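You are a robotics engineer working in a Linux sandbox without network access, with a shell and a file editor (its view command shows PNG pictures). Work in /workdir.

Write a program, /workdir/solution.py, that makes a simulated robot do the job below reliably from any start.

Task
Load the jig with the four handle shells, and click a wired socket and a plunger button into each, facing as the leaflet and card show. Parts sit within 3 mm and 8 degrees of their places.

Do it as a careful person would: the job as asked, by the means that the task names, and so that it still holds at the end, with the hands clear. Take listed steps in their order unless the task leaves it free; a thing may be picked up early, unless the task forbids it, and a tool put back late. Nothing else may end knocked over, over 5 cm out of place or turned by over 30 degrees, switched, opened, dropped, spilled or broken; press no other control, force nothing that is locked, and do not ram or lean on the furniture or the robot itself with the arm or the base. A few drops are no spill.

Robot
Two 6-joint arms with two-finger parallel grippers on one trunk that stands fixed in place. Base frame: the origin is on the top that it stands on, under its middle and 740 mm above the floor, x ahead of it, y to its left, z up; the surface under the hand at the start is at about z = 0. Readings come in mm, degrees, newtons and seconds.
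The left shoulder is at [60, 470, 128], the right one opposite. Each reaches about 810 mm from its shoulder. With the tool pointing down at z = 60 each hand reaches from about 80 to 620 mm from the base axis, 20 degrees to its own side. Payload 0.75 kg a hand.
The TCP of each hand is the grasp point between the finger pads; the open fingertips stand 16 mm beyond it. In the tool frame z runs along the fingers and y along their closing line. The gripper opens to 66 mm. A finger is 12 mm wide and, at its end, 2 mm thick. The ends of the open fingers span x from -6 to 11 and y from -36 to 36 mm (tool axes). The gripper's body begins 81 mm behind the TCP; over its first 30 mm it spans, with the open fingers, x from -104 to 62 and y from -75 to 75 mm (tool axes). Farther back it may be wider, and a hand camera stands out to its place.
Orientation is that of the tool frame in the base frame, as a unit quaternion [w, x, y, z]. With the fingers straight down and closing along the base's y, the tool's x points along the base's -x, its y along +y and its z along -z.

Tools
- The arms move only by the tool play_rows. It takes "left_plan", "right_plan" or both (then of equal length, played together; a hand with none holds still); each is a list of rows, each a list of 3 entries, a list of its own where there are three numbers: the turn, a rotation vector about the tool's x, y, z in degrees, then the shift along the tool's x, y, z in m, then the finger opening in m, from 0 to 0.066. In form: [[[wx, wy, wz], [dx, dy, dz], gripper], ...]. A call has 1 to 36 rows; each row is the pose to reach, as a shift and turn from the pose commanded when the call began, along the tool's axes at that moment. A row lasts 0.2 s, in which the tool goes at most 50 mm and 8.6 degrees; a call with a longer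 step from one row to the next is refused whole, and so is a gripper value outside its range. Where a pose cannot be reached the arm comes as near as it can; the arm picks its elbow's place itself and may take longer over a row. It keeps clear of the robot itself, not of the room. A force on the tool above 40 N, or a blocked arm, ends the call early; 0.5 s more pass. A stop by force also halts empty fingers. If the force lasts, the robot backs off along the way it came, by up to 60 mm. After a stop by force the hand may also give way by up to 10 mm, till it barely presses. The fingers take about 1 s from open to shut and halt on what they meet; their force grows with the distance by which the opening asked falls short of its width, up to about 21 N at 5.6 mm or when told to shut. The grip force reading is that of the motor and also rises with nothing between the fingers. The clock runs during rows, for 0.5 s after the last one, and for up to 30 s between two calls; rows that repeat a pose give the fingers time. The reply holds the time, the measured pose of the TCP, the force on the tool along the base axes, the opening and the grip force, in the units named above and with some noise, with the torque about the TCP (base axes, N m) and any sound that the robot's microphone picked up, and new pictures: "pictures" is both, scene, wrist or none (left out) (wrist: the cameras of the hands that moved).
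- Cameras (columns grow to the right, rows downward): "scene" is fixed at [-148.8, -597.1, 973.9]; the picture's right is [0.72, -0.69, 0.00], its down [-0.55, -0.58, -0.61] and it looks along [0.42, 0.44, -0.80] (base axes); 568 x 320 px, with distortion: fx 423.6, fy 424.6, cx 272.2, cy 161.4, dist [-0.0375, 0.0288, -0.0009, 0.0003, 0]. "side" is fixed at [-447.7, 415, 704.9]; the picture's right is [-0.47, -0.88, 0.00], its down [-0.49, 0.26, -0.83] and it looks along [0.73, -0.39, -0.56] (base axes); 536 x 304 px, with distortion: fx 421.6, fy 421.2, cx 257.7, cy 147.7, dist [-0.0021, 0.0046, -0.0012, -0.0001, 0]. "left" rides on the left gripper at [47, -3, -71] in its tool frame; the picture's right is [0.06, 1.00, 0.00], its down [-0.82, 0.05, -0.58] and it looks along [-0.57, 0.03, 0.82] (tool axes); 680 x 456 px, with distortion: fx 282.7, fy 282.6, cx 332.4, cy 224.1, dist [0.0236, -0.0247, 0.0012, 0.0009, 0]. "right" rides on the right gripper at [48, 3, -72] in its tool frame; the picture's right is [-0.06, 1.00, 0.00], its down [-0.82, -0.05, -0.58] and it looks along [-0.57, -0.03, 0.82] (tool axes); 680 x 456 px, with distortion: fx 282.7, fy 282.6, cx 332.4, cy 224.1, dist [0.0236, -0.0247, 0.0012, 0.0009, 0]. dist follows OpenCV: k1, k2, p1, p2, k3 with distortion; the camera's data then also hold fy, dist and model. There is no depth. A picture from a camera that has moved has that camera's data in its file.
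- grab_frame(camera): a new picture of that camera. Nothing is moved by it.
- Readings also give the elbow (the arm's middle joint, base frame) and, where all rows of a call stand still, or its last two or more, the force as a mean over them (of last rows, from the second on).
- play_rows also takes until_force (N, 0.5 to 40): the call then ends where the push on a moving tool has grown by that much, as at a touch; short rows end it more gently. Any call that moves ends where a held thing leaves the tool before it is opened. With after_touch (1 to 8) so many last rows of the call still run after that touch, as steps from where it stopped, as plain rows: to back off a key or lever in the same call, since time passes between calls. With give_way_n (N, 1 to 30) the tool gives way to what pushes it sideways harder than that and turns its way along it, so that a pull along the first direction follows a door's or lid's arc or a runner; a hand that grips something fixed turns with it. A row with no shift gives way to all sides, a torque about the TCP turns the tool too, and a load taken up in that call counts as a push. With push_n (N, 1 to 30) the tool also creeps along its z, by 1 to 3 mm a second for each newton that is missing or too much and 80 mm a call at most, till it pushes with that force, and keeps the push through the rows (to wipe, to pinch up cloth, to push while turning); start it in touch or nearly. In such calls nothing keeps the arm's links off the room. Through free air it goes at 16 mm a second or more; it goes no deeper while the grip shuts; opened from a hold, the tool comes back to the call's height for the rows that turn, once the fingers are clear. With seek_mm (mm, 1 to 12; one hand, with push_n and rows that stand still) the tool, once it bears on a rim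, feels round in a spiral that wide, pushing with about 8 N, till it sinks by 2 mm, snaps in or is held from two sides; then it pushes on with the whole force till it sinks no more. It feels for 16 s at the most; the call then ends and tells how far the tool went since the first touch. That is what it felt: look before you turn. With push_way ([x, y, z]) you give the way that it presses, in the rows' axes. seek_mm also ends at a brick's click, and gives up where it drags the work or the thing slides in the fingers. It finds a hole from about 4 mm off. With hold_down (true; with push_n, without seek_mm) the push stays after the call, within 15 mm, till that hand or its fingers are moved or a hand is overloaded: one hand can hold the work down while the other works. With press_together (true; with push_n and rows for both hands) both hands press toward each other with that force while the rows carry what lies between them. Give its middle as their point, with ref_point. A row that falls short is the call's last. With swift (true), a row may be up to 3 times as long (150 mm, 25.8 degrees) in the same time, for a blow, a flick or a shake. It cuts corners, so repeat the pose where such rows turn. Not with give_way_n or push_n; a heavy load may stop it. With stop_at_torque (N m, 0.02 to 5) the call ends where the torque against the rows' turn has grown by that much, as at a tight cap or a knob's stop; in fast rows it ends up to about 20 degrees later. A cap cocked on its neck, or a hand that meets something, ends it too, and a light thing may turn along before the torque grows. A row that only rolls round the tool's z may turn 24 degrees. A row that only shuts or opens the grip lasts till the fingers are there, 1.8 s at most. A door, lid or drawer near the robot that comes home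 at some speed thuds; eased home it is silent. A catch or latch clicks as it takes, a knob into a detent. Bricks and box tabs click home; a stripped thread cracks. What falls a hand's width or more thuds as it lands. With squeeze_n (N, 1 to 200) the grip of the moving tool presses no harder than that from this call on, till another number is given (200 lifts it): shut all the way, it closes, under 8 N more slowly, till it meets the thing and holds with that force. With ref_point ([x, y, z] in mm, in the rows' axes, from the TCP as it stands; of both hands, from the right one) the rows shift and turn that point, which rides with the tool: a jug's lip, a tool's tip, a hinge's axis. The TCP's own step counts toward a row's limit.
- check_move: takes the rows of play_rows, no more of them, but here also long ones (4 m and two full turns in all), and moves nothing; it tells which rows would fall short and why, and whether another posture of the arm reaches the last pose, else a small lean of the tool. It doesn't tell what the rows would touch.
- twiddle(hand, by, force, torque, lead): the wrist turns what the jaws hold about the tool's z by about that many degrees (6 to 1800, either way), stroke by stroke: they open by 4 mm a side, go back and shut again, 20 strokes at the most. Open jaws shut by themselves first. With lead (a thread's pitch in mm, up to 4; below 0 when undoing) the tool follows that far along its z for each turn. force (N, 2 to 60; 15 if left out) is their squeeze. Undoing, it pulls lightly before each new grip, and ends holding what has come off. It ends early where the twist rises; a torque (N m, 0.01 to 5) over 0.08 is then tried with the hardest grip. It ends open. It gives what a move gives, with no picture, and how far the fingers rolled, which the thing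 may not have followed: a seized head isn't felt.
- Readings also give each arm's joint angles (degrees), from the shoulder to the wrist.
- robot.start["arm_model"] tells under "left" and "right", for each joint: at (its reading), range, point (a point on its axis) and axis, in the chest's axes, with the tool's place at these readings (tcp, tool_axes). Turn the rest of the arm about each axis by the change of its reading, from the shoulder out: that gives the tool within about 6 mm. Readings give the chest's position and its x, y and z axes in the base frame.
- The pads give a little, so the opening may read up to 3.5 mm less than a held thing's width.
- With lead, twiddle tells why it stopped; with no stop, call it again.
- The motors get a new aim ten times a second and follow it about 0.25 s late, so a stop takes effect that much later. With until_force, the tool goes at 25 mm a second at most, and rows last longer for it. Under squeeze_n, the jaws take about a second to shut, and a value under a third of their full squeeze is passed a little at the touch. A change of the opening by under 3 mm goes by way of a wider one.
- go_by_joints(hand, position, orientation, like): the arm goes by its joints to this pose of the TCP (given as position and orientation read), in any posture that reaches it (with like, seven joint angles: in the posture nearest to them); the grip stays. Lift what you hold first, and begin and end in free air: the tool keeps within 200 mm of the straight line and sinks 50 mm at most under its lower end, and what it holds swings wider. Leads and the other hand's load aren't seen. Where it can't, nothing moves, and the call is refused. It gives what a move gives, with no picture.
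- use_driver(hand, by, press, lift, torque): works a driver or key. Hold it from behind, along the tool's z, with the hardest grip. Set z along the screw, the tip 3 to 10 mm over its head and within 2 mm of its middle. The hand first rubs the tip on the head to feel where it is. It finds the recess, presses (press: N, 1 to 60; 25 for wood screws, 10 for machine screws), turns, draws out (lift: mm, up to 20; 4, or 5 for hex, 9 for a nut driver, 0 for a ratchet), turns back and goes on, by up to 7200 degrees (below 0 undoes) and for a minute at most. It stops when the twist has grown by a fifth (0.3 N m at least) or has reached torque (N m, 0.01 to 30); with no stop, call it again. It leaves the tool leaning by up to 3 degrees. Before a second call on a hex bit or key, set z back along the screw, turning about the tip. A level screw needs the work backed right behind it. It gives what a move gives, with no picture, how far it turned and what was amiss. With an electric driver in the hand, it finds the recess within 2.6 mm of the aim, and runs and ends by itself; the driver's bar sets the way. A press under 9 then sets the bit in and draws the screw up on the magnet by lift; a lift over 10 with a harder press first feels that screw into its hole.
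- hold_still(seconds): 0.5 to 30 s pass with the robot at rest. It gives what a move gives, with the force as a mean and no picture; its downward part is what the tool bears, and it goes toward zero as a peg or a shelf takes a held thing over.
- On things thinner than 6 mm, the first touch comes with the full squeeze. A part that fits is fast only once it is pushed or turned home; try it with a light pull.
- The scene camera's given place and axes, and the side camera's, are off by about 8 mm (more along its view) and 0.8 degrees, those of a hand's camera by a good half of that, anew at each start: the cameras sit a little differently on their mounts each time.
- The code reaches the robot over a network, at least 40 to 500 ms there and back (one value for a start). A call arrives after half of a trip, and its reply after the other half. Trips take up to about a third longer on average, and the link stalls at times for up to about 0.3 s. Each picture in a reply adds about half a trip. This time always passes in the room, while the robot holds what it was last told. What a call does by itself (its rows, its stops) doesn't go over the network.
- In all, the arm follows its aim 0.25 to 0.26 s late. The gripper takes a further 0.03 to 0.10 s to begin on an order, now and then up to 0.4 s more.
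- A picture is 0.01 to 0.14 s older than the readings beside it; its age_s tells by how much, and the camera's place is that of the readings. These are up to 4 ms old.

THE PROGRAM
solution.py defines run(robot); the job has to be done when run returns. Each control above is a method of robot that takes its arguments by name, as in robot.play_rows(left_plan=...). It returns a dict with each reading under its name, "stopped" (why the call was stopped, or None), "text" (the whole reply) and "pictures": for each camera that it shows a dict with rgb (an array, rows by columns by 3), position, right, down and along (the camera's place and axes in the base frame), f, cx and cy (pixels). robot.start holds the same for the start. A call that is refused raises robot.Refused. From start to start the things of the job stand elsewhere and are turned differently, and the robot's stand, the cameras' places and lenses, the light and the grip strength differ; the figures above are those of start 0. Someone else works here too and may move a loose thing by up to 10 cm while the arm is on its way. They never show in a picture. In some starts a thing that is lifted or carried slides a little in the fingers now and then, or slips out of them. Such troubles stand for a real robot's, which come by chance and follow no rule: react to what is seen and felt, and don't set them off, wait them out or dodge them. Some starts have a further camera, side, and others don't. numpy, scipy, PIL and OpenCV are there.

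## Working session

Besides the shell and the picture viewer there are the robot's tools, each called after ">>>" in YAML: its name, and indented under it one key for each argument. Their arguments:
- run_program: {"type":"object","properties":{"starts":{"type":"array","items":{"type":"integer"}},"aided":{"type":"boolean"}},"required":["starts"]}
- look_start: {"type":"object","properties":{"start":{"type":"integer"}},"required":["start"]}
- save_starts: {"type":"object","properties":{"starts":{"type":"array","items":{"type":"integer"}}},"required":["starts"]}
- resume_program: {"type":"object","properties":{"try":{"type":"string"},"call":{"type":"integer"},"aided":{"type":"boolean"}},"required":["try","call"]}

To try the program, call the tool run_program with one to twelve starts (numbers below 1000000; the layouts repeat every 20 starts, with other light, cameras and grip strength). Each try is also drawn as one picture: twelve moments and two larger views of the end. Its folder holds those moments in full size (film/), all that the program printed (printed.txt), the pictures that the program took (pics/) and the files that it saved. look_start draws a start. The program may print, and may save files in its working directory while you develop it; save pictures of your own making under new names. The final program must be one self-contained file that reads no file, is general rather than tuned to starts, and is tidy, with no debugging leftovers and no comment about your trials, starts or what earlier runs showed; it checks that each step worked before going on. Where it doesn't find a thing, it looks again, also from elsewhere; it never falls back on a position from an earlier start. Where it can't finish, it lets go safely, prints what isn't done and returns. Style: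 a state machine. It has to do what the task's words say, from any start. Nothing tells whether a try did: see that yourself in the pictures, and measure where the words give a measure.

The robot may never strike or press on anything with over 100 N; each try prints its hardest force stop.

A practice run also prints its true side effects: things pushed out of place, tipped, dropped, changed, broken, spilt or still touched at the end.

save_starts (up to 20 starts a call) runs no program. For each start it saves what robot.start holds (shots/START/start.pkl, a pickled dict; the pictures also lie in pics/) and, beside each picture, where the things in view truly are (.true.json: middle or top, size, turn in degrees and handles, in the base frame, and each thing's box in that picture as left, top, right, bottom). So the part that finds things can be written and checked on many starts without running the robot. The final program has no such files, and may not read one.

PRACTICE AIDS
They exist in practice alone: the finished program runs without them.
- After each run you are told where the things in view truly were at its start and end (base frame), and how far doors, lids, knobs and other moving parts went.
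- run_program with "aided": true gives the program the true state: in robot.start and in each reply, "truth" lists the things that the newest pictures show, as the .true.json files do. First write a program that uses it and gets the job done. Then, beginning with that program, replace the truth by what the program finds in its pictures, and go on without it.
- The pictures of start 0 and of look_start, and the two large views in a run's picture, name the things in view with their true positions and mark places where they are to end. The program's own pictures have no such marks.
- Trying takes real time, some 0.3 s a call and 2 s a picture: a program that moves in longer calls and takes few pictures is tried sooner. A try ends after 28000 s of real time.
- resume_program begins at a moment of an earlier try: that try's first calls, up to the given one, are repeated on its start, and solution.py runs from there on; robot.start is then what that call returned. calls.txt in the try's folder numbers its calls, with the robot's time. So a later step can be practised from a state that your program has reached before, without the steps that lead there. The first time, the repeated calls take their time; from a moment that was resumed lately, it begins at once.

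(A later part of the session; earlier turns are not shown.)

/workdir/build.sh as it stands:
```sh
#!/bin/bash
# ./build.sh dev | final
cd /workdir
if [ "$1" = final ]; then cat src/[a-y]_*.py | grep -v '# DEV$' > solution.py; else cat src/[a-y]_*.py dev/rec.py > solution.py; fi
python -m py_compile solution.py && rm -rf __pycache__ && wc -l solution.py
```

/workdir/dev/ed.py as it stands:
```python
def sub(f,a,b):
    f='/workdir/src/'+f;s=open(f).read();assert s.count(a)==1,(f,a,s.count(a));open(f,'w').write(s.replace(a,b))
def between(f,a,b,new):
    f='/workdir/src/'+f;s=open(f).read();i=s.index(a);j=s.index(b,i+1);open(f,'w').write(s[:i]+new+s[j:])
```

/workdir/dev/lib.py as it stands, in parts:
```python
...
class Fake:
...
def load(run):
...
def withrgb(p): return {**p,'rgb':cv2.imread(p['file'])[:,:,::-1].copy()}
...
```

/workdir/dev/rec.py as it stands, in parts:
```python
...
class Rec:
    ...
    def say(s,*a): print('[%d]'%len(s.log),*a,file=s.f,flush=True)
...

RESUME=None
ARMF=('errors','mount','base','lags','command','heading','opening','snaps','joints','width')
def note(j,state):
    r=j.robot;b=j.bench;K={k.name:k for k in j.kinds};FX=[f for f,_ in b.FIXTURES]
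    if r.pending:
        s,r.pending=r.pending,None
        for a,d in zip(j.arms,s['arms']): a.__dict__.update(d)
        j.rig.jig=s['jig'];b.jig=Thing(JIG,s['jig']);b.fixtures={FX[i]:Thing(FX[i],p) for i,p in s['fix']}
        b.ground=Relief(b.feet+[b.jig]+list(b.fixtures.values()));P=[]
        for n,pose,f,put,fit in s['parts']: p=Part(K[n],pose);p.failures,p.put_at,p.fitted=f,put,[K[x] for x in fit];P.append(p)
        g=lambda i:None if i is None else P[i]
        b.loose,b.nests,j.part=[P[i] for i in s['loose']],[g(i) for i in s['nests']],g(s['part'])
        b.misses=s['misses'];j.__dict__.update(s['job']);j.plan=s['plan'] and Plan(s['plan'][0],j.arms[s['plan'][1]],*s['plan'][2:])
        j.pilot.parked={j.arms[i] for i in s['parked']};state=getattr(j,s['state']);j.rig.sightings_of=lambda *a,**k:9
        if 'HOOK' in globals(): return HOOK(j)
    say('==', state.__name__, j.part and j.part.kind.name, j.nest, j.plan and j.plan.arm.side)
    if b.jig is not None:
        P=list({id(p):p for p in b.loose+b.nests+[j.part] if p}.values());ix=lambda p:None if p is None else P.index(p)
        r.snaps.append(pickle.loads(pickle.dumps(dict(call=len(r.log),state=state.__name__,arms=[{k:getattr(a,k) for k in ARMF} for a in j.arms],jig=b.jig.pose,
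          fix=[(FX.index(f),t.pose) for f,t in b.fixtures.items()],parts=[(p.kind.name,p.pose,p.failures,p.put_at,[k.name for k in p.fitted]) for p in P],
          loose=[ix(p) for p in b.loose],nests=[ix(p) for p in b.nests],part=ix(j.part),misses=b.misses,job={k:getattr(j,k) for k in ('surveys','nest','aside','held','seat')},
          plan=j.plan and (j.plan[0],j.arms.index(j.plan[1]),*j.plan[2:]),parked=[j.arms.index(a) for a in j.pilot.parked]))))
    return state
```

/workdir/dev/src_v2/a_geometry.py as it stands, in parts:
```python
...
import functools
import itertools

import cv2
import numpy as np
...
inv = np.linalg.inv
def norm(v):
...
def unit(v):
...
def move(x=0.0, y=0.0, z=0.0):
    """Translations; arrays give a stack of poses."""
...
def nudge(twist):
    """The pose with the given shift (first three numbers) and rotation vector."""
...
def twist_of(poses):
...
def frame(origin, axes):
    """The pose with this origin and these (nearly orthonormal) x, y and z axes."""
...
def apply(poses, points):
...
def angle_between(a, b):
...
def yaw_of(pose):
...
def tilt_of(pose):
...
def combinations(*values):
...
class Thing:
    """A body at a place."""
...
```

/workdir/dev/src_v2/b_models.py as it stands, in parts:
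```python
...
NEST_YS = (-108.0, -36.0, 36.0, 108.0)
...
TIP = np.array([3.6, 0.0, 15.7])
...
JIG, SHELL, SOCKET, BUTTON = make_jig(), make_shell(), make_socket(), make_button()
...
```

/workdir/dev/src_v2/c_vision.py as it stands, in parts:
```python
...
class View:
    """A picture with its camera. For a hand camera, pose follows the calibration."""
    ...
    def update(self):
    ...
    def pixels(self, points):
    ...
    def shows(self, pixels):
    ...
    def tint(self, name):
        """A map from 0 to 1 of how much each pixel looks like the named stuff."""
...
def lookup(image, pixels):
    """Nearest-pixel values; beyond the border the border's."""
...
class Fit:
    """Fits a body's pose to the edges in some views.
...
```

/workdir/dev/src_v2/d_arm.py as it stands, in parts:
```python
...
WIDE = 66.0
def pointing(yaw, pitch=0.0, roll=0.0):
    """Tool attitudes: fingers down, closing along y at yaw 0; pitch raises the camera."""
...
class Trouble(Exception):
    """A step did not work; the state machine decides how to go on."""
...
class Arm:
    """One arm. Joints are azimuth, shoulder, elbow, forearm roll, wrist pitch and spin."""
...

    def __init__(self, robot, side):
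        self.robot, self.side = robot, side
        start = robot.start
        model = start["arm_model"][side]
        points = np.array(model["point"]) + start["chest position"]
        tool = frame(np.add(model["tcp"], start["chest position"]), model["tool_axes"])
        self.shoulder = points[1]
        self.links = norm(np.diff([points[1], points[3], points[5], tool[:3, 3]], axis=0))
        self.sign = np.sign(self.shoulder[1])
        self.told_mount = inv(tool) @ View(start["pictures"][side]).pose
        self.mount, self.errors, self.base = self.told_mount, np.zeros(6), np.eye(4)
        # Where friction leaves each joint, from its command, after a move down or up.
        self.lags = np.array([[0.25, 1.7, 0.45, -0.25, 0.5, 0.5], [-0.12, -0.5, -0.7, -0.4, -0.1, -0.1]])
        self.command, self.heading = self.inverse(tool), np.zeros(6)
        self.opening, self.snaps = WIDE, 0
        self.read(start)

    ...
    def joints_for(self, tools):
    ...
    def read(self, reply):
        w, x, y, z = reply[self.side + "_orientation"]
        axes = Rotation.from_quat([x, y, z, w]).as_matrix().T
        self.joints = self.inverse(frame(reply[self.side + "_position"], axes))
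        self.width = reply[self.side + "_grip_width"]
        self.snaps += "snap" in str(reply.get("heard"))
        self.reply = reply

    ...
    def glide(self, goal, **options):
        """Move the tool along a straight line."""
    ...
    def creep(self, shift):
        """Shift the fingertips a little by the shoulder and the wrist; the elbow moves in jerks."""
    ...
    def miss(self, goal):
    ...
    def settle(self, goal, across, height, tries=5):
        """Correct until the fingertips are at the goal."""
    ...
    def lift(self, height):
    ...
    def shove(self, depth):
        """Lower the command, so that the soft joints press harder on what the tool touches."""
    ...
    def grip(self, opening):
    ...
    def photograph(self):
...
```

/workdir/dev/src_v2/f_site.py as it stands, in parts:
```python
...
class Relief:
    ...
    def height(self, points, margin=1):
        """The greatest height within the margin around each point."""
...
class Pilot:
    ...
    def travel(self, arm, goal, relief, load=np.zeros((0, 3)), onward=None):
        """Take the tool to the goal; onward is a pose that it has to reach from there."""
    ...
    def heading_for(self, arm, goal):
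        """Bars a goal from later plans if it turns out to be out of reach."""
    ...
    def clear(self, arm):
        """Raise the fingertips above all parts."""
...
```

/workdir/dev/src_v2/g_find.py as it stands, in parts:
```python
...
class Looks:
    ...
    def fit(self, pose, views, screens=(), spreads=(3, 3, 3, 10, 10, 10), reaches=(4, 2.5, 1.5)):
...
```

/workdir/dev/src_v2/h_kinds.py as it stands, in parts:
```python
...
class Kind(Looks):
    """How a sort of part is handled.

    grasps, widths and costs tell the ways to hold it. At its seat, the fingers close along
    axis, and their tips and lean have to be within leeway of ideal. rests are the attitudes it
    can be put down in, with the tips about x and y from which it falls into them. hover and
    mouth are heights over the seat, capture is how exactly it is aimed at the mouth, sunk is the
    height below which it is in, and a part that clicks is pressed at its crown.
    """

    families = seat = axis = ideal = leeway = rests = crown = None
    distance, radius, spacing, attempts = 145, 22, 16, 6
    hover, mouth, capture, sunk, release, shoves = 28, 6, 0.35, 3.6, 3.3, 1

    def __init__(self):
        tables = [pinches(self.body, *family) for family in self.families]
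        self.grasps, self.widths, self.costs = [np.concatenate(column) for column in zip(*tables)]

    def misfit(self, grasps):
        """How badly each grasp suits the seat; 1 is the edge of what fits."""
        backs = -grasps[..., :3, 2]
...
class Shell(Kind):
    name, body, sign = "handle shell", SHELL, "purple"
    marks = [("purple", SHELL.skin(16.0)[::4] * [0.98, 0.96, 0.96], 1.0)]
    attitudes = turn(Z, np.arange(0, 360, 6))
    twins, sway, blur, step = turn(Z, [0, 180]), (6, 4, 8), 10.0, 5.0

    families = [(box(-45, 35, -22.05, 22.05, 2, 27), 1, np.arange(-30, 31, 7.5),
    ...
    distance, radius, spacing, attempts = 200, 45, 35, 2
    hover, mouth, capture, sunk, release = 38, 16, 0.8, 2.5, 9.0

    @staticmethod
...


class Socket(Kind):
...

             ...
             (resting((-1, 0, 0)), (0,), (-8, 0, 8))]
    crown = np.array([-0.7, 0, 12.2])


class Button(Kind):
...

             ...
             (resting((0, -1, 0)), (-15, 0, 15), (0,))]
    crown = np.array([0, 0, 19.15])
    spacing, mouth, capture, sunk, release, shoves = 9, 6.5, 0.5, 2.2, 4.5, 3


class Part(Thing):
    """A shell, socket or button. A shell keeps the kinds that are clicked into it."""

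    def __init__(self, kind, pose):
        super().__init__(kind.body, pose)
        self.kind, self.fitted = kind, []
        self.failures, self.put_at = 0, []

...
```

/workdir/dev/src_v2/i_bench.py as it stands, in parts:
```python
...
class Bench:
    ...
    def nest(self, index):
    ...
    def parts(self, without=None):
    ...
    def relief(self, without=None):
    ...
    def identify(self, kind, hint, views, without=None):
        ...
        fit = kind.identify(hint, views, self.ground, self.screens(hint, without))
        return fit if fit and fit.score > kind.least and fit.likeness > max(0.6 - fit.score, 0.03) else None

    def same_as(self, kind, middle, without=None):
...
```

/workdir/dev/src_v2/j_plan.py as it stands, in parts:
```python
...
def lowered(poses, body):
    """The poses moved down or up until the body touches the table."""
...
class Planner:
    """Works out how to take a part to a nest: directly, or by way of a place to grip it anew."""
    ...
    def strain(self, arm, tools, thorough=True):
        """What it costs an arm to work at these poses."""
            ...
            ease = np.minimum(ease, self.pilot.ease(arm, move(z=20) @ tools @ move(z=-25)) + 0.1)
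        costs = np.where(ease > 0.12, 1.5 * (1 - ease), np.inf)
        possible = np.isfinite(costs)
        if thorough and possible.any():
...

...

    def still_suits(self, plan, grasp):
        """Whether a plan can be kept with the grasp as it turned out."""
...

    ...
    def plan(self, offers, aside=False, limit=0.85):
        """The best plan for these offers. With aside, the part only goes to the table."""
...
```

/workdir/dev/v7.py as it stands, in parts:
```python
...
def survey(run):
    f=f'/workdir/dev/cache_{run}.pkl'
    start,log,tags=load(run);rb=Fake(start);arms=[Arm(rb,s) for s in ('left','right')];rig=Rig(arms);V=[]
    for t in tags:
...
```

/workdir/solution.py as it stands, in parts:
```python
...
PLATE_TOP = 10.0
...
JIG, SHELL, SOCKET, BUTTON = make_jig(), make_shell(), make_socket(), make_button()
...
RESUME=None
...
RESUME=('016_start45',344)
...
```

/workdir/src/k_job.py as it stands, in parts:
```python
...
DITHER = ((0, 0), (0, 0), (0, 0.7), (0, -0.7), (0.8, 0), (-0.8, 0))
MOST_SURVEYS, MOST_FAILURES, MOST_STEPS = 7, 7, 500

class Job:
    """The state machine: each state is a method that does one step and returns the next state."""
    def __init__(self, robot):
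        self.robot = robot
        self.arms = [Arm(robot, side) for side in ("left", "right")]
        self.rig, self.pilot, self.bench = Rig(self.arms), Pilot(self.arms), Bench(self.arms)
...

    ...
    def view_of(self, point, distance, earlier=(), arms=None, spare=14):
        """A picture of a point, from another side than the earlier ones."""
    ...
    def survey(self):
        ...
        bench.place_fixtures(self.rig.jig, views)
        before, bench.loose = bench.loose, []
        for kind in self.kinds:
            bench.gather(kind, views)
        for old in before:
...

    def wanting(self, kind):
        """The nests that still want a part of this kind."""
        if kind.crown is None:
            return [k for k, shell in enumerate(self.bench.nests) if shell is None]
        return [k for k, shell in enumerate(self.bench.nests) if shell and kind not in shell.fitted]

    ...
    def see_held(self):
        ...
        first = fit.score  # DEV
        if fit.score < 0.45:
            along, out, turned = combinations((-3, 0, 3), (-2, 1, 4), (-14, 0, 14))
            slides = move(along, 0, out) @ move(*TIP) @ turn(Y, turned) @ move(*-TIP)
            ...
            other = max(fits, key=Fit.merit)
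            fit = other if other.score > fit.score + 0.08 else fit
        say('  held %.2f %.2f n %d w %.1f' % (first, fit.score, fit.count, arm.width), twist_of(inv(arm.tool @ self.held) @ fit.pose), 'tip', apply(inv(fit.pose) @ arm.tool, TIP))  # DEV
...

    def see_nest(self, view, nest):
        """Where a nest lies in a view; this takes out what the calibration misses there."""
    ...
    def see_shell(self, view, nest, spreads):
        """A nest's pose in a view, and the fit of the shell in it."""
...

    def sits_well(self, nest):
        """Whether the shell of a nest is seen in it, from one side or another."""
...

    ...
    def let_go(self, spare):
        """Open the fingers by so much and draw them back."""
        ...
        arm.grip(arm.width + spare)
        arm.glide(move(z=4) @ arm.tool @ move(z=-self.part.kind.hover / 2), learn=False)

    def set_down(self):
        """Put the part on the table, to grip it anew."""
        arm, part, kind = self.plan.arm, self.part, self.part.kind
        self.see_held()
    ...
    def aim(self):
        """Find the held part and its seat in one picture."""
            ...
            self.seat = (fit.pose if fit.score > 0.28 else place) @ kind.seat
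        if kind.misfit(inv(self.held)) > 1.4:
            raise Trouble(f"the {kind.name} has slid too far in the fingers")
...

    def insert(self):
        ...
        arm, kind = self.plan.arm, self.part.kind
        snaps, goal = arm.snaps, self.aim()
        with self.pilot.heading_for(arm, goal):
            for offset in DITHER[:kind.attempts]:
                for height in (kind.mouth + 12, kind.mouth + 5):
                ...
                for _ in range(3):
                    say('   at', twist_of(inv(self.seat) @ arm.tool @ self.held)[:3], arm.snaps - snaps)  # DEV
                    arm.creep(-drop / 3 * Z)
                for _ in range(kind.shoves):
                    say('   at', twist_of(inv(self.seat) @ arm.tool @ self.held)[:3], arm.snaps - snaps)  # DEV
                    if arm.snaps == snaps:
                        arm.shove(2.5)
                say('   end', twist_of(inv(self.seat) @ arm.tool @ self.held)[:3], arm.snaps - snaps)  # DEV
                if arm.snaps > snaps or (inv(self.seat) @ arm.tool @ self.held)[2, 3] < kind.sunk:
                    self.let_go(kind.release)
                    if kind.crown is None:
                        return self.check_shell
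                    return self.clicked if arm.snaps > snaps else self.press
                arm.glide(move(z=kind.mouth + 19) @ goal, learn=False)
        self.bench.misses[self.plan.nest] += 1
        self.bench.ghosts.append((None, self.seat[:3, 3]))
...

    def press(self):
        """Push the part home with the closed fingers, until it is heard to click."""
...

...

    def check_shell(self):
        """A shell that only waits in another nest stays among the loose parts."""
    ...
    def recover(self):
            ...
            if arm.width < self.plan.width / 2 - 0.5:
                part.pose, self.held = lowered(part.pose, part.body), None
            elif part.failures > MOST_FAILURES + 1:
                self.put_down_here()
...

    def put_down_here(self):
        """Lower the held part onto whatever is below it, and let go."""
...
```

View /workdir/v/m.png

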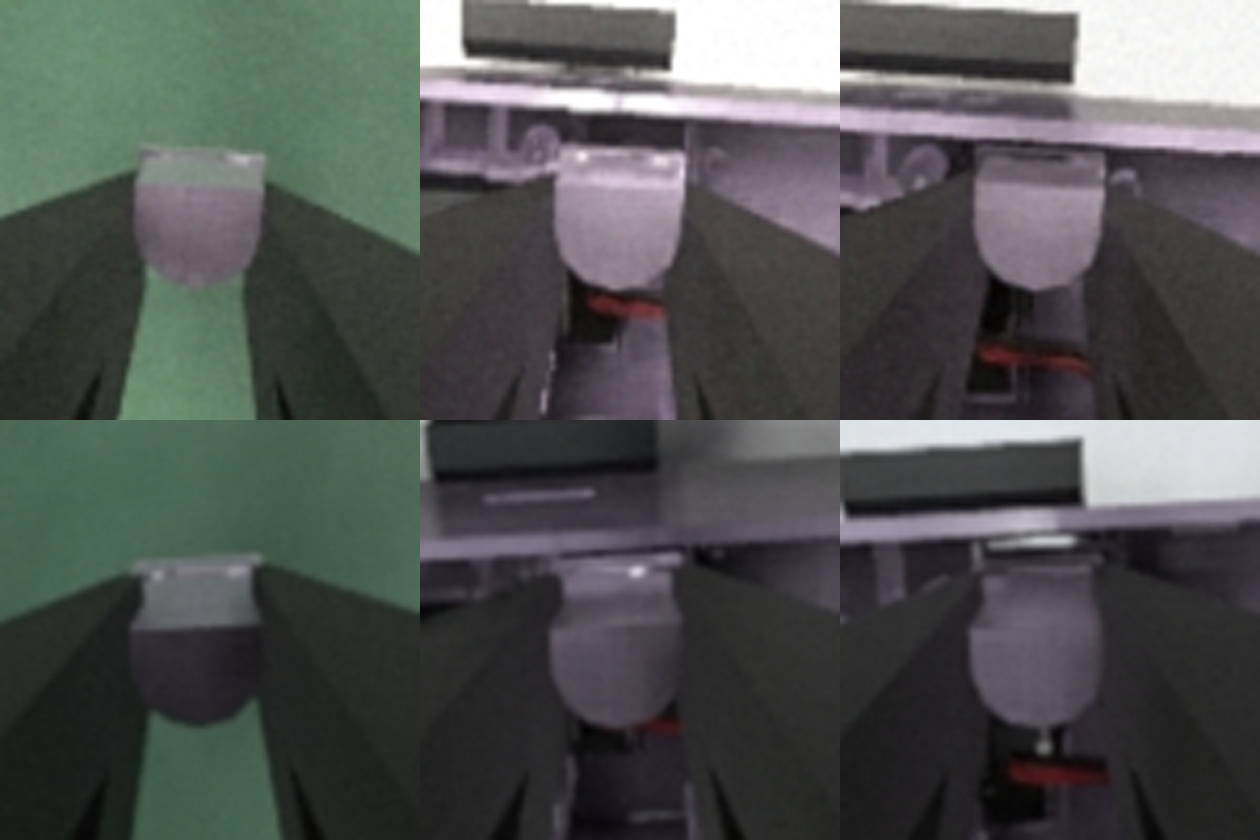

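```bash
cd /workdir/dev; cat > w1.py <<'E'
from lib import *
import lib;exec(open('/workdir/dev/rec.py').read(),lib.__dict__);lib.say=lambda *a:None
class World:
    def __init__(s,run):
        s.start,s.log,s.snaps=load(run)
        if not s.snaps: s.snaps=pickle.load(open(f'/workdir/runs/{run}/snaps.pkl','rb'))
    def job(s,call,state=None):
        sn=[x for x in s.snaps if x['call']<=call and state in (None,x['state'])][-1];r=Fake(s.start);r.pending=sn;r.log=[];r.snaps=[];j=Job(r);lib.note(j,j.choose);j.sn=sn;return j
    def view(s,j,call):
        r=s.log[call-1][2];side=list(r['pictures'])[0];a=j.arms[side=='right'];a.read(r);return View(withrgb(r['pictures'][side]),a,a.width)
    def calls(s,lo=0,hi=1e9): return [i+1 for i,(n,k,r) in enumerate(s.log) if isinstance(r,dict) and r['pictures'] and lo<i+1<=hi]
E
sed -n 1,265p ../src/c_vision.py | sed -n '150,235p'; sleep 240; cat a.txt b.txt
```

```text
        self.pixels = view.project(apply(to_camera, self.points))
        self.keep(view.shows(self.pixels) & (self.weights > 0.1))

        distance, rays = norm(self.points - eye), unit(self.points - eye)
        across = unit(np.cross(self.along, rays))
        across *= np.where((across * self.outward).sum(1) < 0, -1, 1)[:, None]
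        ahead = view.project(apply(to_camera, self.points + 0.01 * unit(self.along))) - self.pixels
        aside = view.project(apply(to_camera, self.points + 0.01 * across)) - self.pixels
        self.normals = unit(ahead[:, ::-1] * [-1, 1])
        self.normals *= np.sign((self.normals * aside).sum(1))[:, None]
        probes = unit(np.vstack([rays - across * 0.001, rays + across * 0.003, rays]))
        depth, solid, normal = [a.reshape(3, len(rays), *a.shape[1:]) for a in body.cast(eye, probes)]
        self.inner, self.outer = np.where(solid[:2] < 0, OPEN_AIR, body.materials[solid[:2]])
        depth = np.minimum(depth, 1e4)
        self.brink = depth[1] - distance > 2
        real = (self.inner != self.outer) | self.brink | ((normal[0] * normal[1]).sum(1) < 0.75)
        real &= (depth[2] > distance - 0.2) & (solid[0] >= 0)
        for screen in screens:
            to_screen = inv(screen.pose) @ pose
            hidden = screen.body.cast(apply(to_screen, eye), probes @ to_screen[:3, :3].T)[0]
            real &= hidden.reshape(3, -1)[[0, 2]].min(0) > distance - 0.3
        self.keep(real)

    def keep(self, which):
        for name, values in list(vars(self).items()):
            setattr(self, name, values[which])
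        return self

    def signatures(self):
        """The colour step that is expected from the outer to the inner side of each point."""
        bold = np.isin(self.outer, (BLACK, RED)) & (self.inner != RED)
        steps = np.where(bold[:, None], -SIGNATURES[self.outer], SIGNATURES[self.inner])
        return steps * (self.inner != self.outer)[:, None]

    def search(self, view, reach):
        """How far along its normal each point's edge is seen, and how strong that edge is."""
        if len(self.pixels) == 0:
            return np.zeros(0), np.zeros(0)
        offsets = np.arange(-reach - 1.25, reach + 1.3, 0.5)
        line = self.pixels[:, None] + self.normals[:, None] * offsets[:, None]
        side = self.normals[:, None, ::-1] * [-1, 1]
        colours = sum(sample(view.image, line + k * side) for k in (-1, 0, 1)) / 3
        steps, offsets = colours[:, :-3] - colours[:, 3:], (offsets[:-3] + offsets[3:]) / 2
        strength = norm(steps) / np.sqrt(3)
        low, mid, high = strength[:, :-2], strength[:, 1:-1], strength[:, 2:]
        right_way = np.einsum("nkc,nc->nk", steps[:, 1:-1], self.signatures()) >= 0
        peaks = np.where((mid >= low) & (mid >= high) & right_way, mid, 0)
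        best = (np.sqrt(peaks) * np.exp(-0.5 * (offsets[1:-1] / reach) ** 2)).argmax(1)
        at = np.arange(len(best)), best
        fine = (low[at] - high[at]) / (2 * np.minimum(low[at] - 2 * mid[at] + high[at], -1e-6))
        return offsets[1:-1][best] + 0.5 * np.clip(fine, -1, 1), peaks[at]


class Fit:
    """Fits a body's pose to the edges in some views.

    prior is (pose, spreads along and about the body's axes); select thins out the edges.
    The result is in pose, score (the share of edges found in place), count and information.
    """

    def __init__(self, body, pose, views, reaches=(6, 4, 2.5, 1.5), prior=None, screens=(),
                 select=None, step=4.0, slack=0.6):
        self.pose, self.score, self.count = pose, 0.0, 0.0
        self.information = np.zeros((6, 6))
        self.views, self.slack = views, slack
        self.anchor, spreads = prior or (pose, (30, 30, 30, 30, 30, 30))
        self.stiffness = 1 / np.array(spreads, float) ** 2
        self.drifts = np.zeros((len(views), 2))
        for reach in reaches:
            matches = []
            for view, drift in zip(views, self.drifts):
                edges = Edges(body, self.pose, view, screens, step)
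                if select is not None:
                    edges.keep(select(edges))
                edges.pixels = edges.pixels + drift
                offsets, edges.strength = edges.search(view, reach)
                edges.targets = edges.pixels + edges.normals * offsets[:, None]
                matches.append(edges)
            self.count = sum(edges.weights.sum() for edges in matches)
            if self.count < 4:
                self.score = 0.0
                return
            for _ in range(3):
                self.improve(matches, max(reach / 4, 0.45))

    def merit(self):
pick: the fingers don't get around the plunger button
insert: a pose is out of the right arm's reach
pick: there is no way to handle a plunger button where it is
pick: there is no way to handle a plunger button where it is
pick: there is no way to handle a plunger button where it is
pick: there is no way to handle a plunger button where it is
pick: there is no way to handle a plunger button where it is
pick: there is no way to handle a plunger button where it is
pick: there is no way to handle a plunger button where it is
pick: the fingers don't get around the plunger button
pick: there is no way to handle a plunger button where it is
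pick: the fingers don't get around the plunger button
pick: there is no way to handle a plunger button where it is
pick: the fingers don't get around the plunger button
pick: there is no way to handle a plunger button where it is
insert: the right arm didn't get to a pose: stopped in row 2 (right hand): the force on the tool passed its limit at 40 N (the readings are from after the stop); the commanded pose is now the measured one
pick: the plunger button is not where it was
pick: the fingers don't get around the plunger button
pick: the fingers don't get around the plunger button
pick: there is no way to handle a plunger button where it is
pick: there is no way to handle a plunger button where it is
pick: there is no way to handle a plunger button where it is
pick: there is no way to handle a plunger button where it is
insert: the left arm didn't get to a pose: stopped in row 2 (left hand): the force on the tool passed its limit at 40 N (the readings are from after the stop); the commanded pose is now the measured one
pick: there is no way to handle a plunger button where it is
pick: there is no way to handle a plunger button where it is
pick: there is no way to handle a plunger button where it is
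pick: there is no way to handle a plunger button where it is
Not done: nest 3 has no plunger button
[(1749, 'pick'), (1749, 'recover'), (1750, 'choose'), (1750, 'look'), (1757, 'pick'), (1757, 'recover'), (1758, 'choose'), (1758, 'survey'), (1827, 'choose'), (1827, 'survey'), (1904, 'choose'), (1904, 'inspect')]
press: the wired socket doesn't click
pick: the right arm has no free way to a pose
insert: the plunger button has slid too far in the fingers
Not done: nest 1 has no wired socket
[(1476, 'insert'), (1480, 'recover'), (1482, 'carry'), (1486, 'set_down'), (1494, 'choose'), (1494, 'look'), (1503, 'pick'), (1519, 'carry'), (1522, 'insert'), (1539, 'clicked'), (1539, 'choose'), (1539, 'inspect')]
```

```bash
cd /workdir/dev; cat > q2.py <<'E'
from w1 import *
out=[]
for run in sys.argv[1:]:
    w=World(run);last=w.snaps[-1]['call']
    for c in w.calls(w.snaps[0]['call'],last+20):
        r=w.log[c-1][2];side=list(r['pictures'])[0];eye=np.array(r['pictures'][side]['position']);sn=[x for x in w.snaps if x['call']<c][-1]
        if sn['state'] not in ('look','check_shell','inspect','search'): continue
        ks=[k for k in range(4) if sn['nests'][k] is not None and norm(eye-apply(sn['jig'],[22,NEST_YS[k],10]))<185]
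        if not ks: continue
        j=w.job(c-1);v=w.view(j,c)
        for k in ks:
            shell=j.bench.nests[k];p=apply(j.bench.nest(k),[22,0,10]);px=v.pixels(p[None])
            if not v.shows(px).all() or norm(px[0]-[340,150])>150: continue
            place,f=j.see_shell(v,k,(.3,.3,.05,.05,.05,.3))
            for kind in j.kinds[1:]:
                seat=f.pose@kind.seat;sc=[Thing(SHELL,f.pose)]+[p for p in j.bench.parts(without=shell) if p.body is SHELL]
                g=kind.fit(seat@move(z=.5),[v],sc,(.7,.7,.8,4,4,4),(5,3,2,1.5))
                red=lookup(v.tint('lead'),v.pixels(apply(g.pose,kind.marks[0][1]))).mean() if kind.name[0]=='w' else 0
                out.append((kind.name[0],kind in shell.fitted,run[-2:],c,k,round(g.score,2),int(g.count),round(float(red),2),int(tilt_of(frame(np.zeros(3),np.array([X,Y,unit(v.eye-p)]))))))
for kn in 'wp':
    for lab in (True,False):
        print(kn,lab,' '.join('%s:%d/%d=%.2f,n%d,r%.1f'%o[2:8] for o in out if o[:2]==(kn,lab))[:1500])
E
python q2.py 016_start48 016_start40
```

```text
w True 48:633/3=0.33,n178,r0.9 48:637/3=0.58,n94,r0.6 48:1135/2=0.27,n165,r0.9 48:1139/2=0.50,n145,r1.0 48:1139/3=0.47,n187,r1.0 48:1142/2=0.39,n137,r1.0 48:1550/3=0.51,n170,r1.0 48:1556/3=0.51,n140,r1.0 40:707/1=0.41,n205,r1.0 40:707/2=0.45,n164,r1.0 40:714/1=0.52,n58,r0.7 40:714/2=0.57,n191,r1.0 40:719/1=0.40,n160,r1.0 40:719/2=0.43,n159,r1.0 40:1044/3=0.64,n131,r1.0 40:1051/0=0.54,n266,r1.0 40:1055/0=0.20,n270,r0.4 40:1061/3=0.56,n66,r0.6 40:1065/3=0.71,n134,r1.0 40:1072/0=0.54,n272,r1.0 40:1076/0=0.69,n230,r1.0 40:1083/3=0.56,n62,r0.6 40:1087/3=0.69,n134,r1.0 40:1109/0=0.55,n266,r1.0 40:1113/0=0.19,n261,r0.4 40:1120/3=0.58,n62,r0.6 40:1124/3=0.68,n134,r1.0 40:1145/0=0.55,n272,r1.0 40:1149/0=0.18,n271,r0.4 40:1156/3=0.55,n57,r0.5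 40:1184/0=0.56,n262,r1.0 40:1188/0=0.17,n233,r0.6 40:1359/0=0.57,n261,r1.0 40:1363/0=0.16,n232,r0.4 40:1376/0=0.52,n103,r1.0 40:1380/0=0.53,n243,r1.0 40:1384/0=0.14,n234,r0.5 40:1452/3=0.64,n56,r0.4 40:1456/3=0.73,n104,r1.0 40:1477/3=0.21,n226,r0.7 40:1481/3=0.32,n222,r0.9 40:1909/0=0.47,n148,r1.0
w False 48:629/2=0.24,n152,r0.2 48:633/2=0.21,n151,r0.3 48:637/2=0.21,n162,r0.3 48:1544/0=0.23,n140,r0.0
p True 48:1544/0=0.62,n53,r0.0 48:1550/3=0.67,n56,r0.0 48:1556/3=0.64,n52,r0.0 40:1044/3=0.80,n37,r0.0 40:1061/3=0.58,n51,r0.0 40:1065/3=0.63,n18,r0.0 40:1083/3=0.55,n50,r0.0 40:1087/3=0.69,n15,r0.0 40:1120/3=0.57,n51,r0.0 40:1124/3=0.71,n13,r0.0 40:1156/3=0.60,n52,r0.0 40:1452/3=0.64,n52,r0.0 40:1456/3=0.00,n0,r0.0 40:1477/3=0.33,n84,r0.0 40:1481/3=0.83,n76,r0.0 40:1909/0=0.79,n18,r0.0
p False 48:629/2=0.19,n62,r0.0 48:633/2=0.19,n54,r0.0 48:633/3=0.43,n14,r0.0 48:637/2=0.14,n61,r0.0 48:637/3=0.18,n15,r0.0 48:1135/2=0.36,n35,r0.0 48:1139/2=0.20,n54,r0.0 48:1139/3=0.26,n43,r0.0 48:1142/2=0.10,n53,r0.0 40:707/1=0.00,n0,r0.0 40:707/2=0.51,n18,r0.0 40:714/1=0.18,n43,r0.0 40:714/2=0.67,n70,r0.0 40:719/1=0.20,n64,r0.0 40:719/2=0.59,n51,r0.0 40:1051/0=0.37,n38,r0.0 40:1055/0=0.06,n77,r0.0 40:1072/0=0.26,n35,r0.0 40:1076/0=0.09,n71,r0.0 40:1109/0=0.35,n38,r0.0 40:1113/0=0.04,n81,r0.0 40:1145/0=0.25,n33,r0.0 40:1149/0=0.12,n77,r0.0 40:1184/0=0.37,n39,r0.0 40:1188/0=0.11,n70,r0.0 40:1359/0=0.36,n39,r0.0 40:1363/0=0.06,n73,r0.0 40:1376/0=0.27,n11,r0.0 40:1380/0=0.12,n62,r0.0 40:1384/0=0.11,n73,r0.0
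```

```bash
cd /workdir/dev; cat a.txt b.txt | grep -c "^\[("; python - <<'E'
from ed import *
# sounds
sub('d_arm.py',"self.opening, self.snaps = WIDE, 0","self.opening, self.sounds = WIDE, sounds")
sub('d_arm.py',"def __init__(self, robot, side):","def __init__(self, robot, side, sounds):")
sub('d_arm.py','''        self.snaps += "snap" in str(reply.get("heard"))\n''','''        self.sounds.update(re.findall("snap|pop", str(reply.get("heard"))))\n''')
sub('a_geometry.py',"import itertools\n","import itertools\nimport re\n")
sub('k_job.py','''        self.arms = [Arm(robot, side) for side in ("left", "right")]''','''        self.sounds = collections.Counter()
        self.arms = [Arm(robot, side, self.sounds) for side in ("left", "right")]''')
sub('h_kinds.py','''    """A shell, socket or button. A shell keeps the kinds that are clicked into it."""''','''    """A shell, socket or button.

    A shell keeps the kinds that are clicked into it. nest is set while a part stands in its
    seat there, but hasn't clicked yet.
    """''')
sub('h_kinds.py',"self.kind, self.fitted = kind, []","self.kind, self.fitted, self.nest = kind, [], None")
sub('h_kinds.py',"    crown = np.array([-0.7, 0, 12.2])\n","    crown, straddle = np.array([0.3, 0, 12.2]), 7.8\n")
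sub('h_kinds.py',"    crown = np.array([0, 0, 19.15])\n","    crown, straddle = np.array([0, 0.3, 19.15]), 0.0\n")
sub('h_kinds.py',"rests = crown = None","rests = crown = straddle = None")
sub('h_kinds.py',"is pressed at its crown.","is pressed at its crown, with the fingers\n    open by straddle.")
sub('h_kinds.py',"= 28, 6, 0.35, 3.6, 3.3, 1","= 28, 6, 0.4, 3.9, 3.6, 0")
sub('h_kinds.py',"= 9, 6.5, 0.5, 2.2, 4.5, 3","= 9, 6.5, 0.5, 2.2, 4.5, 2")
sub('h_kinds.py',"hover, mouth, capture, sunk, release = 38, 16, 0.8, 2.5, 9.0","hover, mouth, capture, sunk, release, shoves = 38, 16, 0.8, 2.5, 9.0, 1")
sub('j_plan.py','''        costs = np.where(ease > 0.12, 1.5 * (1 - ease), np.inf)
''','''        stretch = np.maximum(58 - arm.joints_for(tools)[..., 2], 0)
        costs = np.where(ease > 0.12, 1.5 * (1 - ease) + stretch / 35, np.inf)
''')
sub('j_plan.py','''    def still_suits(''','''    def presser(self):
        """The arm and the tool's attitude for pressing the part home, changed after failures."""
        seat = self.bench.nest(self.nest) @ self.kind.seat
        yaws, pitches = combinations((0, 180), (0, -10, 10))
        attitudes = move(*apply(seat, self.kind.crown)) @ pointing(yaw_of(seat) + yaws, pitches)
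        costs = np.array([self.strain(arm, attitudes @ move(*-TIP)) + np.abs(pitches) / 8
                          for arm in self.pilot.arms]).ravel()
        order = [way for way in np.argsort(costs)[:3] if np.isfinite(costs[way])]
        if not order:
            raise Trouble(f"a {self.kind.name} can't be reached in its seat")
        side, row = divmod(order[self.part.failures % len(order)], len(yaws))
        return self.pilot.arms[side], pointing(yaw_of(seat) + yaws[row], pitches[row])

    def still_suits(''')
between('k_job.py','''        snaps, goal = arm.snaps, self.aim()''','''            for offset in DITHER''','''        goal = self.aim()
        self.sounds.clear()
        with self.pilot.heading_for(arm, goal):
''')
between('k_job.py','''                for _ in range(kind.shoves):''','''        self.bench.misses[self.plan.nest] += 1''','''                for _ in range(kind.shoves):
                    say('   at', twist_of(inv(self.seat) @ arm.tool @ self.held)[:3], self.sounds['snap'])  # DEV
                    if not self.sounds["snap"]:
                        arm.shove(2.5)
                say('   end', twist_of(inv(self.seat) @ arm.tool @ self.held)[:3], self.sounds['snap'])  # DEV
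                if self.sounds["snap"] or (inv(self.seat) @ arm.tool @ self.held)[2, 3] < kind.sunk:
                    self.part.nest = None if kind.crown is None else self.nest
                    self.let_go(kind.release)
                    return self.check_shell if kind.crown is None else self.press
                arm.glide(move(z=kind.mouth + 19) @ goal, learn=False)
''')
sub('k_job.py',"[:3], arm.snaps - snaps)  # DEV\n                    arm.creep","[:3], self.sounds['snap'])  # DEV\n                    arm.creep")
between('k_job.py','    def press(self):','    def check_shell','''    def has_clicked(self):
        return self.sounds["snap"] > self.sounds["pop"]

    def press(self):
        """Press the part until it is heard to click; its neighbour too, if something came loose."""
        part, shell = self.part, self.bench.nests[self.nest]
        part.pose = shell.pose @ part.kind.seat
        for offset in POKES:
            for kind in [part.kind] + shell.fitted * (self.sounds["pop"] > 0):
                if not self.has_clicked():
                    self.poke(kind, offset)
        if not self.has_clicked():
            raise Trouble(f"the {part.kind.name} doesn't click")
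        self.bench.loose.remove(part)
        shell.fitted.append(part.kind)
        return self.choose

    def poke(self, kind, offset):
        """One light push from straight above; a push with any drag tilts the part."""
        arm, attitude = Planner(self.bench, self.pilot, self.part, self.nest).presser()

        def tool_on(shell):
            return move(*apply(shell @ kind.seat, kind.crown + [*offset, 0])) @ attitude @ move(*-TIP)

        goal = tool_on(self.bench.nest(self.nest))
        if norm(arm.miss(goal)[:2]) > 6 or angle_between(arm.tool, goal) > 30:
            self.pilot.travel(arm, move(z=26) @ goal, self.bench.relief(), onward=goal)
        with self.pilot.heading_for(arm, goal):
            arm.glide(move(z=21) @ goal)
            if arm.opening != kind.straddle:
                arm.grip(kind.straddle)
            arm.glide(move(z=14) @ goal)
            goal = tool_on(self.shell_in(arm.photograph(), self.nest))
            arm.glide(move(z=7) @ goal)
            arm.settle(move(z=6) @ goal, 0.45, 2, 6)
            arm.creep(-arm.miss(move(z=3) @ goal))
            for depth in (arm.miss(goal)[2] + 1.5, 2.5, 3):
                say('   press', np.r_[(inv(self.bench.nest(self.nest))[:3, :3] @ arm.miss(goal))], self.sounds['snap'], arm.side)  # DEV
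                if not self.has_clicked():
                    arm.creep(-depth * Z)
            say('   press', np.r_[(inv(self.bench.nest(self.nest))[:3, :3] @ arm.miss(goal))], self.sounds['snap'], arm.side)  # DEV
            arm.lift(12)

    def check_seat(self):
        """See whether a part that hasn't clicked still stands in its seat."""
        part, kind, views = self.part, self.part.kind, []
        for _ in range(3):
            views.append(self.view_of(apply(part.pose, kind.crown), 140, views, None, 8))
            shell = self.shell_in(views[-1], self.nest)
            fits = [kind.fit(shell @ kind.seat @ nudge(np.array(lean, float)), views[-1:], [Thing(SHELL, shell)],
                             (1, 1, 1, 5, 5, 5), (7, 4, 2.5, 1.5)) for lean in LEANS]
            fit = max(fits, key=Fit.merit)
            say('  seated %.2f n %d' % (fit.score, fit.count), twist_of(inv(shell @ kind.seat) @ fit.pose))  # DEV
            if fit.score > 0.45 and fit.count > 40:
                part.pose = fit.pose
                if part.failures % 4 < 3:
                    return self.press
                part.nest = None
                return self.pick
        part.nest = None
        return self.look

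''')
between('k_job.py','''        if kind.crown is None:
            self.seat = self.see_nest(view, nest)''','''        if kind.misfit(''','''        self.seat = (self.see_nest if kind.crown is None else self.shell_in)(view, nest) @ kind.seat
''')
sub('k_job.py','''    def sits_well(''','''    def shell_in(self, view, nest):
        """The pose of a shell that sits in its nest, with the little play that it has there."""
        place, fit = self.see_shell(view, nest, (0.2, 0.2, 0.05, 0.05, 0.05, 0.2))
        return fit.pose if fit.score > 0.28 else place

    def sits_well(''')
sub('k_job.py',"MOST_SURVEYS, MOST_FAILURES","POKES = ((0, 0), (0.7, -0.6), (0, 0), (-0.3, -0.9))\nLEANS = ((0, 0, 0.5, 0, 0, 0), (0, 0, 1.8, -3, -5, -2), (0, 0, 1.5, 0, -12, 0), (0, 0, 1.5, 8, -4, 0))\nMOST_SURVEYS, MOST_FAILURES")
sub('k_job.py','''        arm.glide(move(z=4) @ arm.tool @ move(z=-self.part.kind.hover / 2), learn=False)
''','''        try:
            arm.glide(move(z=4) @ arm.tool @ move(z=-self.part.kind.hover / 2), learn=False)
        except Unreachable:
            self.pilot.clear(arm)
''')
sub('k_job.py','''        for kind in self.kinds:
            nests, parts =''','''        for part in usable:
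            if part.nest is not None:
                self.part, self.nest, self.aside = part, part.nest, False
                return self.check_seat
        for kind in self.kinds:
            nests, parts =''')
sub('k_job.py',"before, bench.loose = bench.loose, []","before = [part for part in bench.loose if part.nest is None]\n        bench.loose = [part for part in bench.loose if part not in before]")
sub('k_job.py','''        return [k for k, shell in enumerate(self.bench.nests) if shell and kind not in shell.fitted]''','''        taken = [part.nest for part in self.bench.loose if part.kind is kind]
        return [k for k, shell in enumerate(self.bench.nests)
                if shell and kind not in shell.fitted and k not in taken]''')
sub('k_job.py','''                part.pose, self.held = lowered(part.pose, part.body), None
''','''                self.lose()
''')
sub('k_job.py','''    def put_down_here(''','''    def lose(self):
        """The part has left the fingers: it may have dropped into its seat, or else below them."""
        part, self.held = self.part, None
        seat = self.bench.nest(self.nest) @ part.kind.seat
        if part.kind.crown is not None and self.bench.nests[self.nest] and norm((part.pose - seat)[:2, 3]) < 8:
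            part.pose, part.nest = seat, self.nest
            self.sounds.clear()
        else:
            part.pose = lowered(part.pose, part.body)

    def put_down_here(''')
sub('k_job.py','''        if fit.score < 0.45:
            along''','''        if fit.score < 0.36:
            along''')
sub('k_job.py',"fit = other if other.score > fit.score + 0.08 else fit","fit = other if other.score > fit.score + 0.2 and other.count > 0.75 * fit.count else fit")
sub('i_bench.py','''        return fit if fit and fit.score > kind.least and fit.likeness > max(0.6 - fit.score, 0.03) else None
''','''        if not fit or fit.score < kind.least or fit.likeness < max(0.6 - fit.score, 0.03):
            return None
        return fit if apply(fit.pose, kind.body.centre)[2] > self.ground.height(hint, 0) - kind.sinks else None
''')
s=open('rec.py').read()
s=s.replace("'opening','snaps','joints'","'opening','joints'").replace("p.put_at,[k.name for k in p.fitted])","p.put_at,[k.name for k in p.fitted],p.nest)").replace("for n,pose,f,put,fit in s['parts']: p=Part(K[n],pose);","for n,pose,f,put,fit,*ne in s['parts']: p=Part(K[n],pose);p.nest=ne[0] if ne else None;")
open('rec.py','w').write(s)
E
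sed -i 's/Arm(rb,s)/Arm(rb,s,collections.Counter())/' v7.py; grep -h "grasp miss" ../runs/016_*/dev.txt | sed 's/.*miss//' | tr -d '[]' | awk '{a+=$1*$1;b+=$2*$2;c+=$3*$3;m+=$3;n++} END {print n,sqrt(a/n),sqrt(b/n),sqrt(c/n),m/n}'; grep -B3 "don't get around\|no free way" ../runs/016_start4[018]/dev.txt ../runs/016_start45/dev.txt | grep "plan\|TROUB" | cut -c9-210 | head -12
```

```text
4
79 0.609907 0.68965 1.09611 0.502785
016_start40/dev.txt-[601]   plan left cost 0.6 w 9.2/18.7 tip [ 0.   1.7 12.5] back [0.   0.26 0.97] camx [-0.  -1.   0.3] slant 15/15 -> nest 3 [339.7  46.3  21.4] y-0 up [0. 0. 1.] ease 79.00
016_start40/dev.txt:[618] TROUBLE the fingers don't get around the plunger button 
016_start40/dev.txt-[1087]   plan left cost 27.0 w 19.1/28.6 tip [ 0.  -0.2  9.6] back [ 0.71  0.71 -0.  ] camx [ 0.7 -0.7  0. ] slant 17/45 -> nest None [465.5  23.    4.3] y96 up [0. 1. 0.] ease 72.33
016_start40/dev.txt:[1103] TROUBLE the fingers don't get around the plunger button 
016_start40/dev.txt-[1124]   plan left cost 27.4 w 19.1/28.6 tip [ 0.  -0.2  9.6] back [ 0.71  0.71 -0.  ] camx [ 0.7 -0.7  0. ] slant 16/45 -> nest None [197.6 117.7   4.3] y144 up [0. 1. 0.] ease 128.
016_start40/dev.txt:[1139] TROUBLE the fingers don't get around the plunger button 
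016_start40/dev.txt-[1160]   plan left cost 29.4 w 19.1/28.6 tip [ 0.  -0.2  9.6] back [ 0.71  0.71 -0.  ] camx [-0.7  0.7 -0. ] slant 16/45 -> nest None [197.6 117.7   4.3] y144 up [0. 1. 0.] ease 128.
016_start40/dev.txt:[1178] TROUBLE the fingers don't get around the plunger button 
016_start40/dev.txt-[1384]   plan right cost 29.7 w 19.1/28.6 tip [ 0.  -0.2  9.6] back [ 0.71 -0.71  0.  ] camx [-0.7 -0.7  0. ] slant 51/45 -> nest None [ 377.5 -265.     4.3] y-96 up [ 0. -1.  0.] ea
016_start40/dev.txt:[1400] TROUBLE the fingers don't get around the plunger button 
016_start40/dev.txt-[1456]   plan left cost 29.0 w 19.1/28.6 tip [ 0.  -0.2  9.6] back [ 0.71  0.71 -0.  ] camx [-0.7  0.7 -0. ] slant 16/45 -> nest None [465.5 -43.    4.3] y96 up [0. 1. 0.] ease 58.89
016_start40/dev.txt:[1472] TROUBLE the fingers don't get around the plunger button 
```

```bash
cd /workdir/dev; python - <<'E'
from ed import *
sub('i_bench.py','''        return fit if apply(fit.pose, kind.body.centre)[2] > self.ground.height(hint, 0) - kind.sinks else None
''','''        # The screws of the jig look like buttons that lie sunk in its plate.
        middle = apply(fit.pose, kind.body.centre)
        sunk = kind.body is BUTTON and middle[2] < min(self.ground.height(middle, 2), PLATE_TOP) + 1
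        return None if sunk else fit
''')
s=open('rec.py').read()
s=s.replace("    say('==',","    if len(r.log)>LIMIT: raise SystemExit\n    say('==',").replace("RESUME=None","RESUME=None;LIMIT=2200")
open('rec.py','w').write(s)
E
cat > res.sh <<'E'
#!/bin/bash
# res.sh run call limit [index]
cd /workdir; ./build.sh dev; echo "RESUME=('$1',$2,${4:-0});LIMIT=$3" >> solution.py
E
chmod +x res.sh; ./res.sh 016_start45 344 470
```

```text
2310 solution.py
```

>>> resume_program:
  try: "016_start45"
  call: 344
  aided: true

```text
start 45: the program ran to its end; ended at 799 s after 139 calls; force stops 0; side effects: none; picture: runs/022_start45/film.png
truly, at the start (base frame, mm): handle shell middle [231.0, 257.0, 24.0], turned -170.0 degrees; handle shell middle [158.0, 34.0, 19.0], turned 63.0 degrees; handle shell middle [336.0, 285.0, 24.0], turned 96.0 degrees; handle shell middle [394.0, 73.0, 14.0], turned 171.0 degrees; wired socket middle [405.0, -115.0, 2.0], turned -122.0 degrees; wired socket middle [122.0, -216.0, 2.0], turned -2.0 degrees; wired socket middle [275.0, -158.0, 12.0], turned -179.0 degrees; plunger button middle [366.0, -7.0, 10.0], turned -136.0 degrees; wired socket middle [249.0, -317.0, 9.0], turned -72.0 degrees; narrow foam tray middle [234.0, 262.0, 8.0], turned -83.0 degrees; leaflet middle [581.0, -48.0, 133.0], turned -93.0 degrees; long parts block middle [340.0, -340.0, 14.0], turned -124.0 degrees; detail card middle [589.0, -421.0, 133.0], turned -92.0 degrees
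truly, at the end (base frame, mm): handle shell middle [267.0, -10.0, 24.0], turned 0.0 degrees; handle shell middle [267.0, -152.0, 24.0], turned 0.0 degrees; handle shell middle [267.0, 63.0, 24.0], turned 0.0 degrees; handle shell middle [266.0, -81.0, 24.0], turned 0.0 degrees; wired socket middle [276.0, 68.0, 20.0], turned -2.0 degrees; wired socket middle [276.0, -77.0, 20.0], turned 0.0 degrees; wired socket middle [277.0, -5.0, 20.0], turned -1.0 degrees; wired socket middle [249.0, -317.0, 9.0], turned -72.0 degrees; long parts block middle [340.0, -340.0, 14.0], turned -124.0 degrees; leaflet middle [581.0, -48.0, 133.0], turned -93.0 degrees; narrow foam tray middle [234.0, 262.0, 8.0], turned -83.0 degrees; detail card middle [589.0, -421.0, 133.0], turned -92.0 degrees
```

```bash
cd /workdir; r=$(ls runs | tail -1); python dev/ins.py socket $r; grep "plan\|TROUB\|seated" runs/$r/dev.txt | cut -c1-200
```

```text
## 022_start45

[344] 3 right tip [-0.9 -0.0 6.5] [-0.3 -0.5 4.5] [0.1 0.2 1.5] [-0.0 -0.1 1.] END [-0.1 -0.1 1.] 0; 
      PRESS [-0.9 0.5 2.1] 0 le! [-0.9 0.4 -0.1] 1 le! [-0.9 0.4 -0.1] 1 le! [-0.9 0.4 -0.1] 1 le!
[405] 2 right tip [-0.6 0.3 7.2] [0.8 -1.4 4.6] [-0.6 -0.4 4.8] [-0.2 -0.1 4.5] END [-0.3 0.4 2.1] 0; 
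      PRESS [0.4 0.1 3.1] 0 rig! [0.6 0.8 0.3] 1 rig! [0.6 0.8 0.3] 1 rig! [0.6 0.8 0.3] 1 rig!
[458] 1 right tip [0.6 0.2 7.3] [-0.5 0.3 5.7] [-0.4 0.6 4.5] [0.3 1.4 3.5] END [0.3 1.4 2.6] 0; 
      PRESS [0.2 0.2 3.9] 0 rig! [-0.4 -0.1 0.6] 0 rig! [0.6 0.2 0.1] 0 rig! [1.8 0.1 -0.2] 1 rig!
[383]   plan right cost 0.8 w 12.1/21.6 tip [-1.1  0.   6.7] back [ 0.13 -0.    0.99] camx [-1.   0.   0.1] slant 22/7 -> nest 2 [276.7  -7.1  19.6] y-1 up [0. 0. 1.] ease 55.86
[439]   plan right cost 0.7 w 12.1/21.6 tip [-1.1  0.   6.7] back [ 0.13 -0.    0.99] camx [ 1.   0.  -0.1] slant 20/7 -> nest 1 [275.8 -79.1  19.6] y-1 up [0. 0. 1.] ease 77.91
```

```bash
cd /workdir; ./build.sh dev; sed -i 's/^RESUME=None;LIMIT=2200/RESUME=None;LIMIT=1700/' solution.py; tail -c 300 solution.py; grep -c "^RESUME" solution.py
```

```text
2310 solution.py
p) for p in b.loose],nests=[ix(p) for p in b.nests],part=ix(j.part),misses=b.misses,job={k:getattr(j,k) for k in ('surveys','nest','aside','held','seat')},
          plan=j.plan and (j.plan[0],j.arms.index(j.plan[1]),*j.plan[2:]),parked=[j.arms.index(a) for a in j.pilot.parked]))))
    return state
1
```

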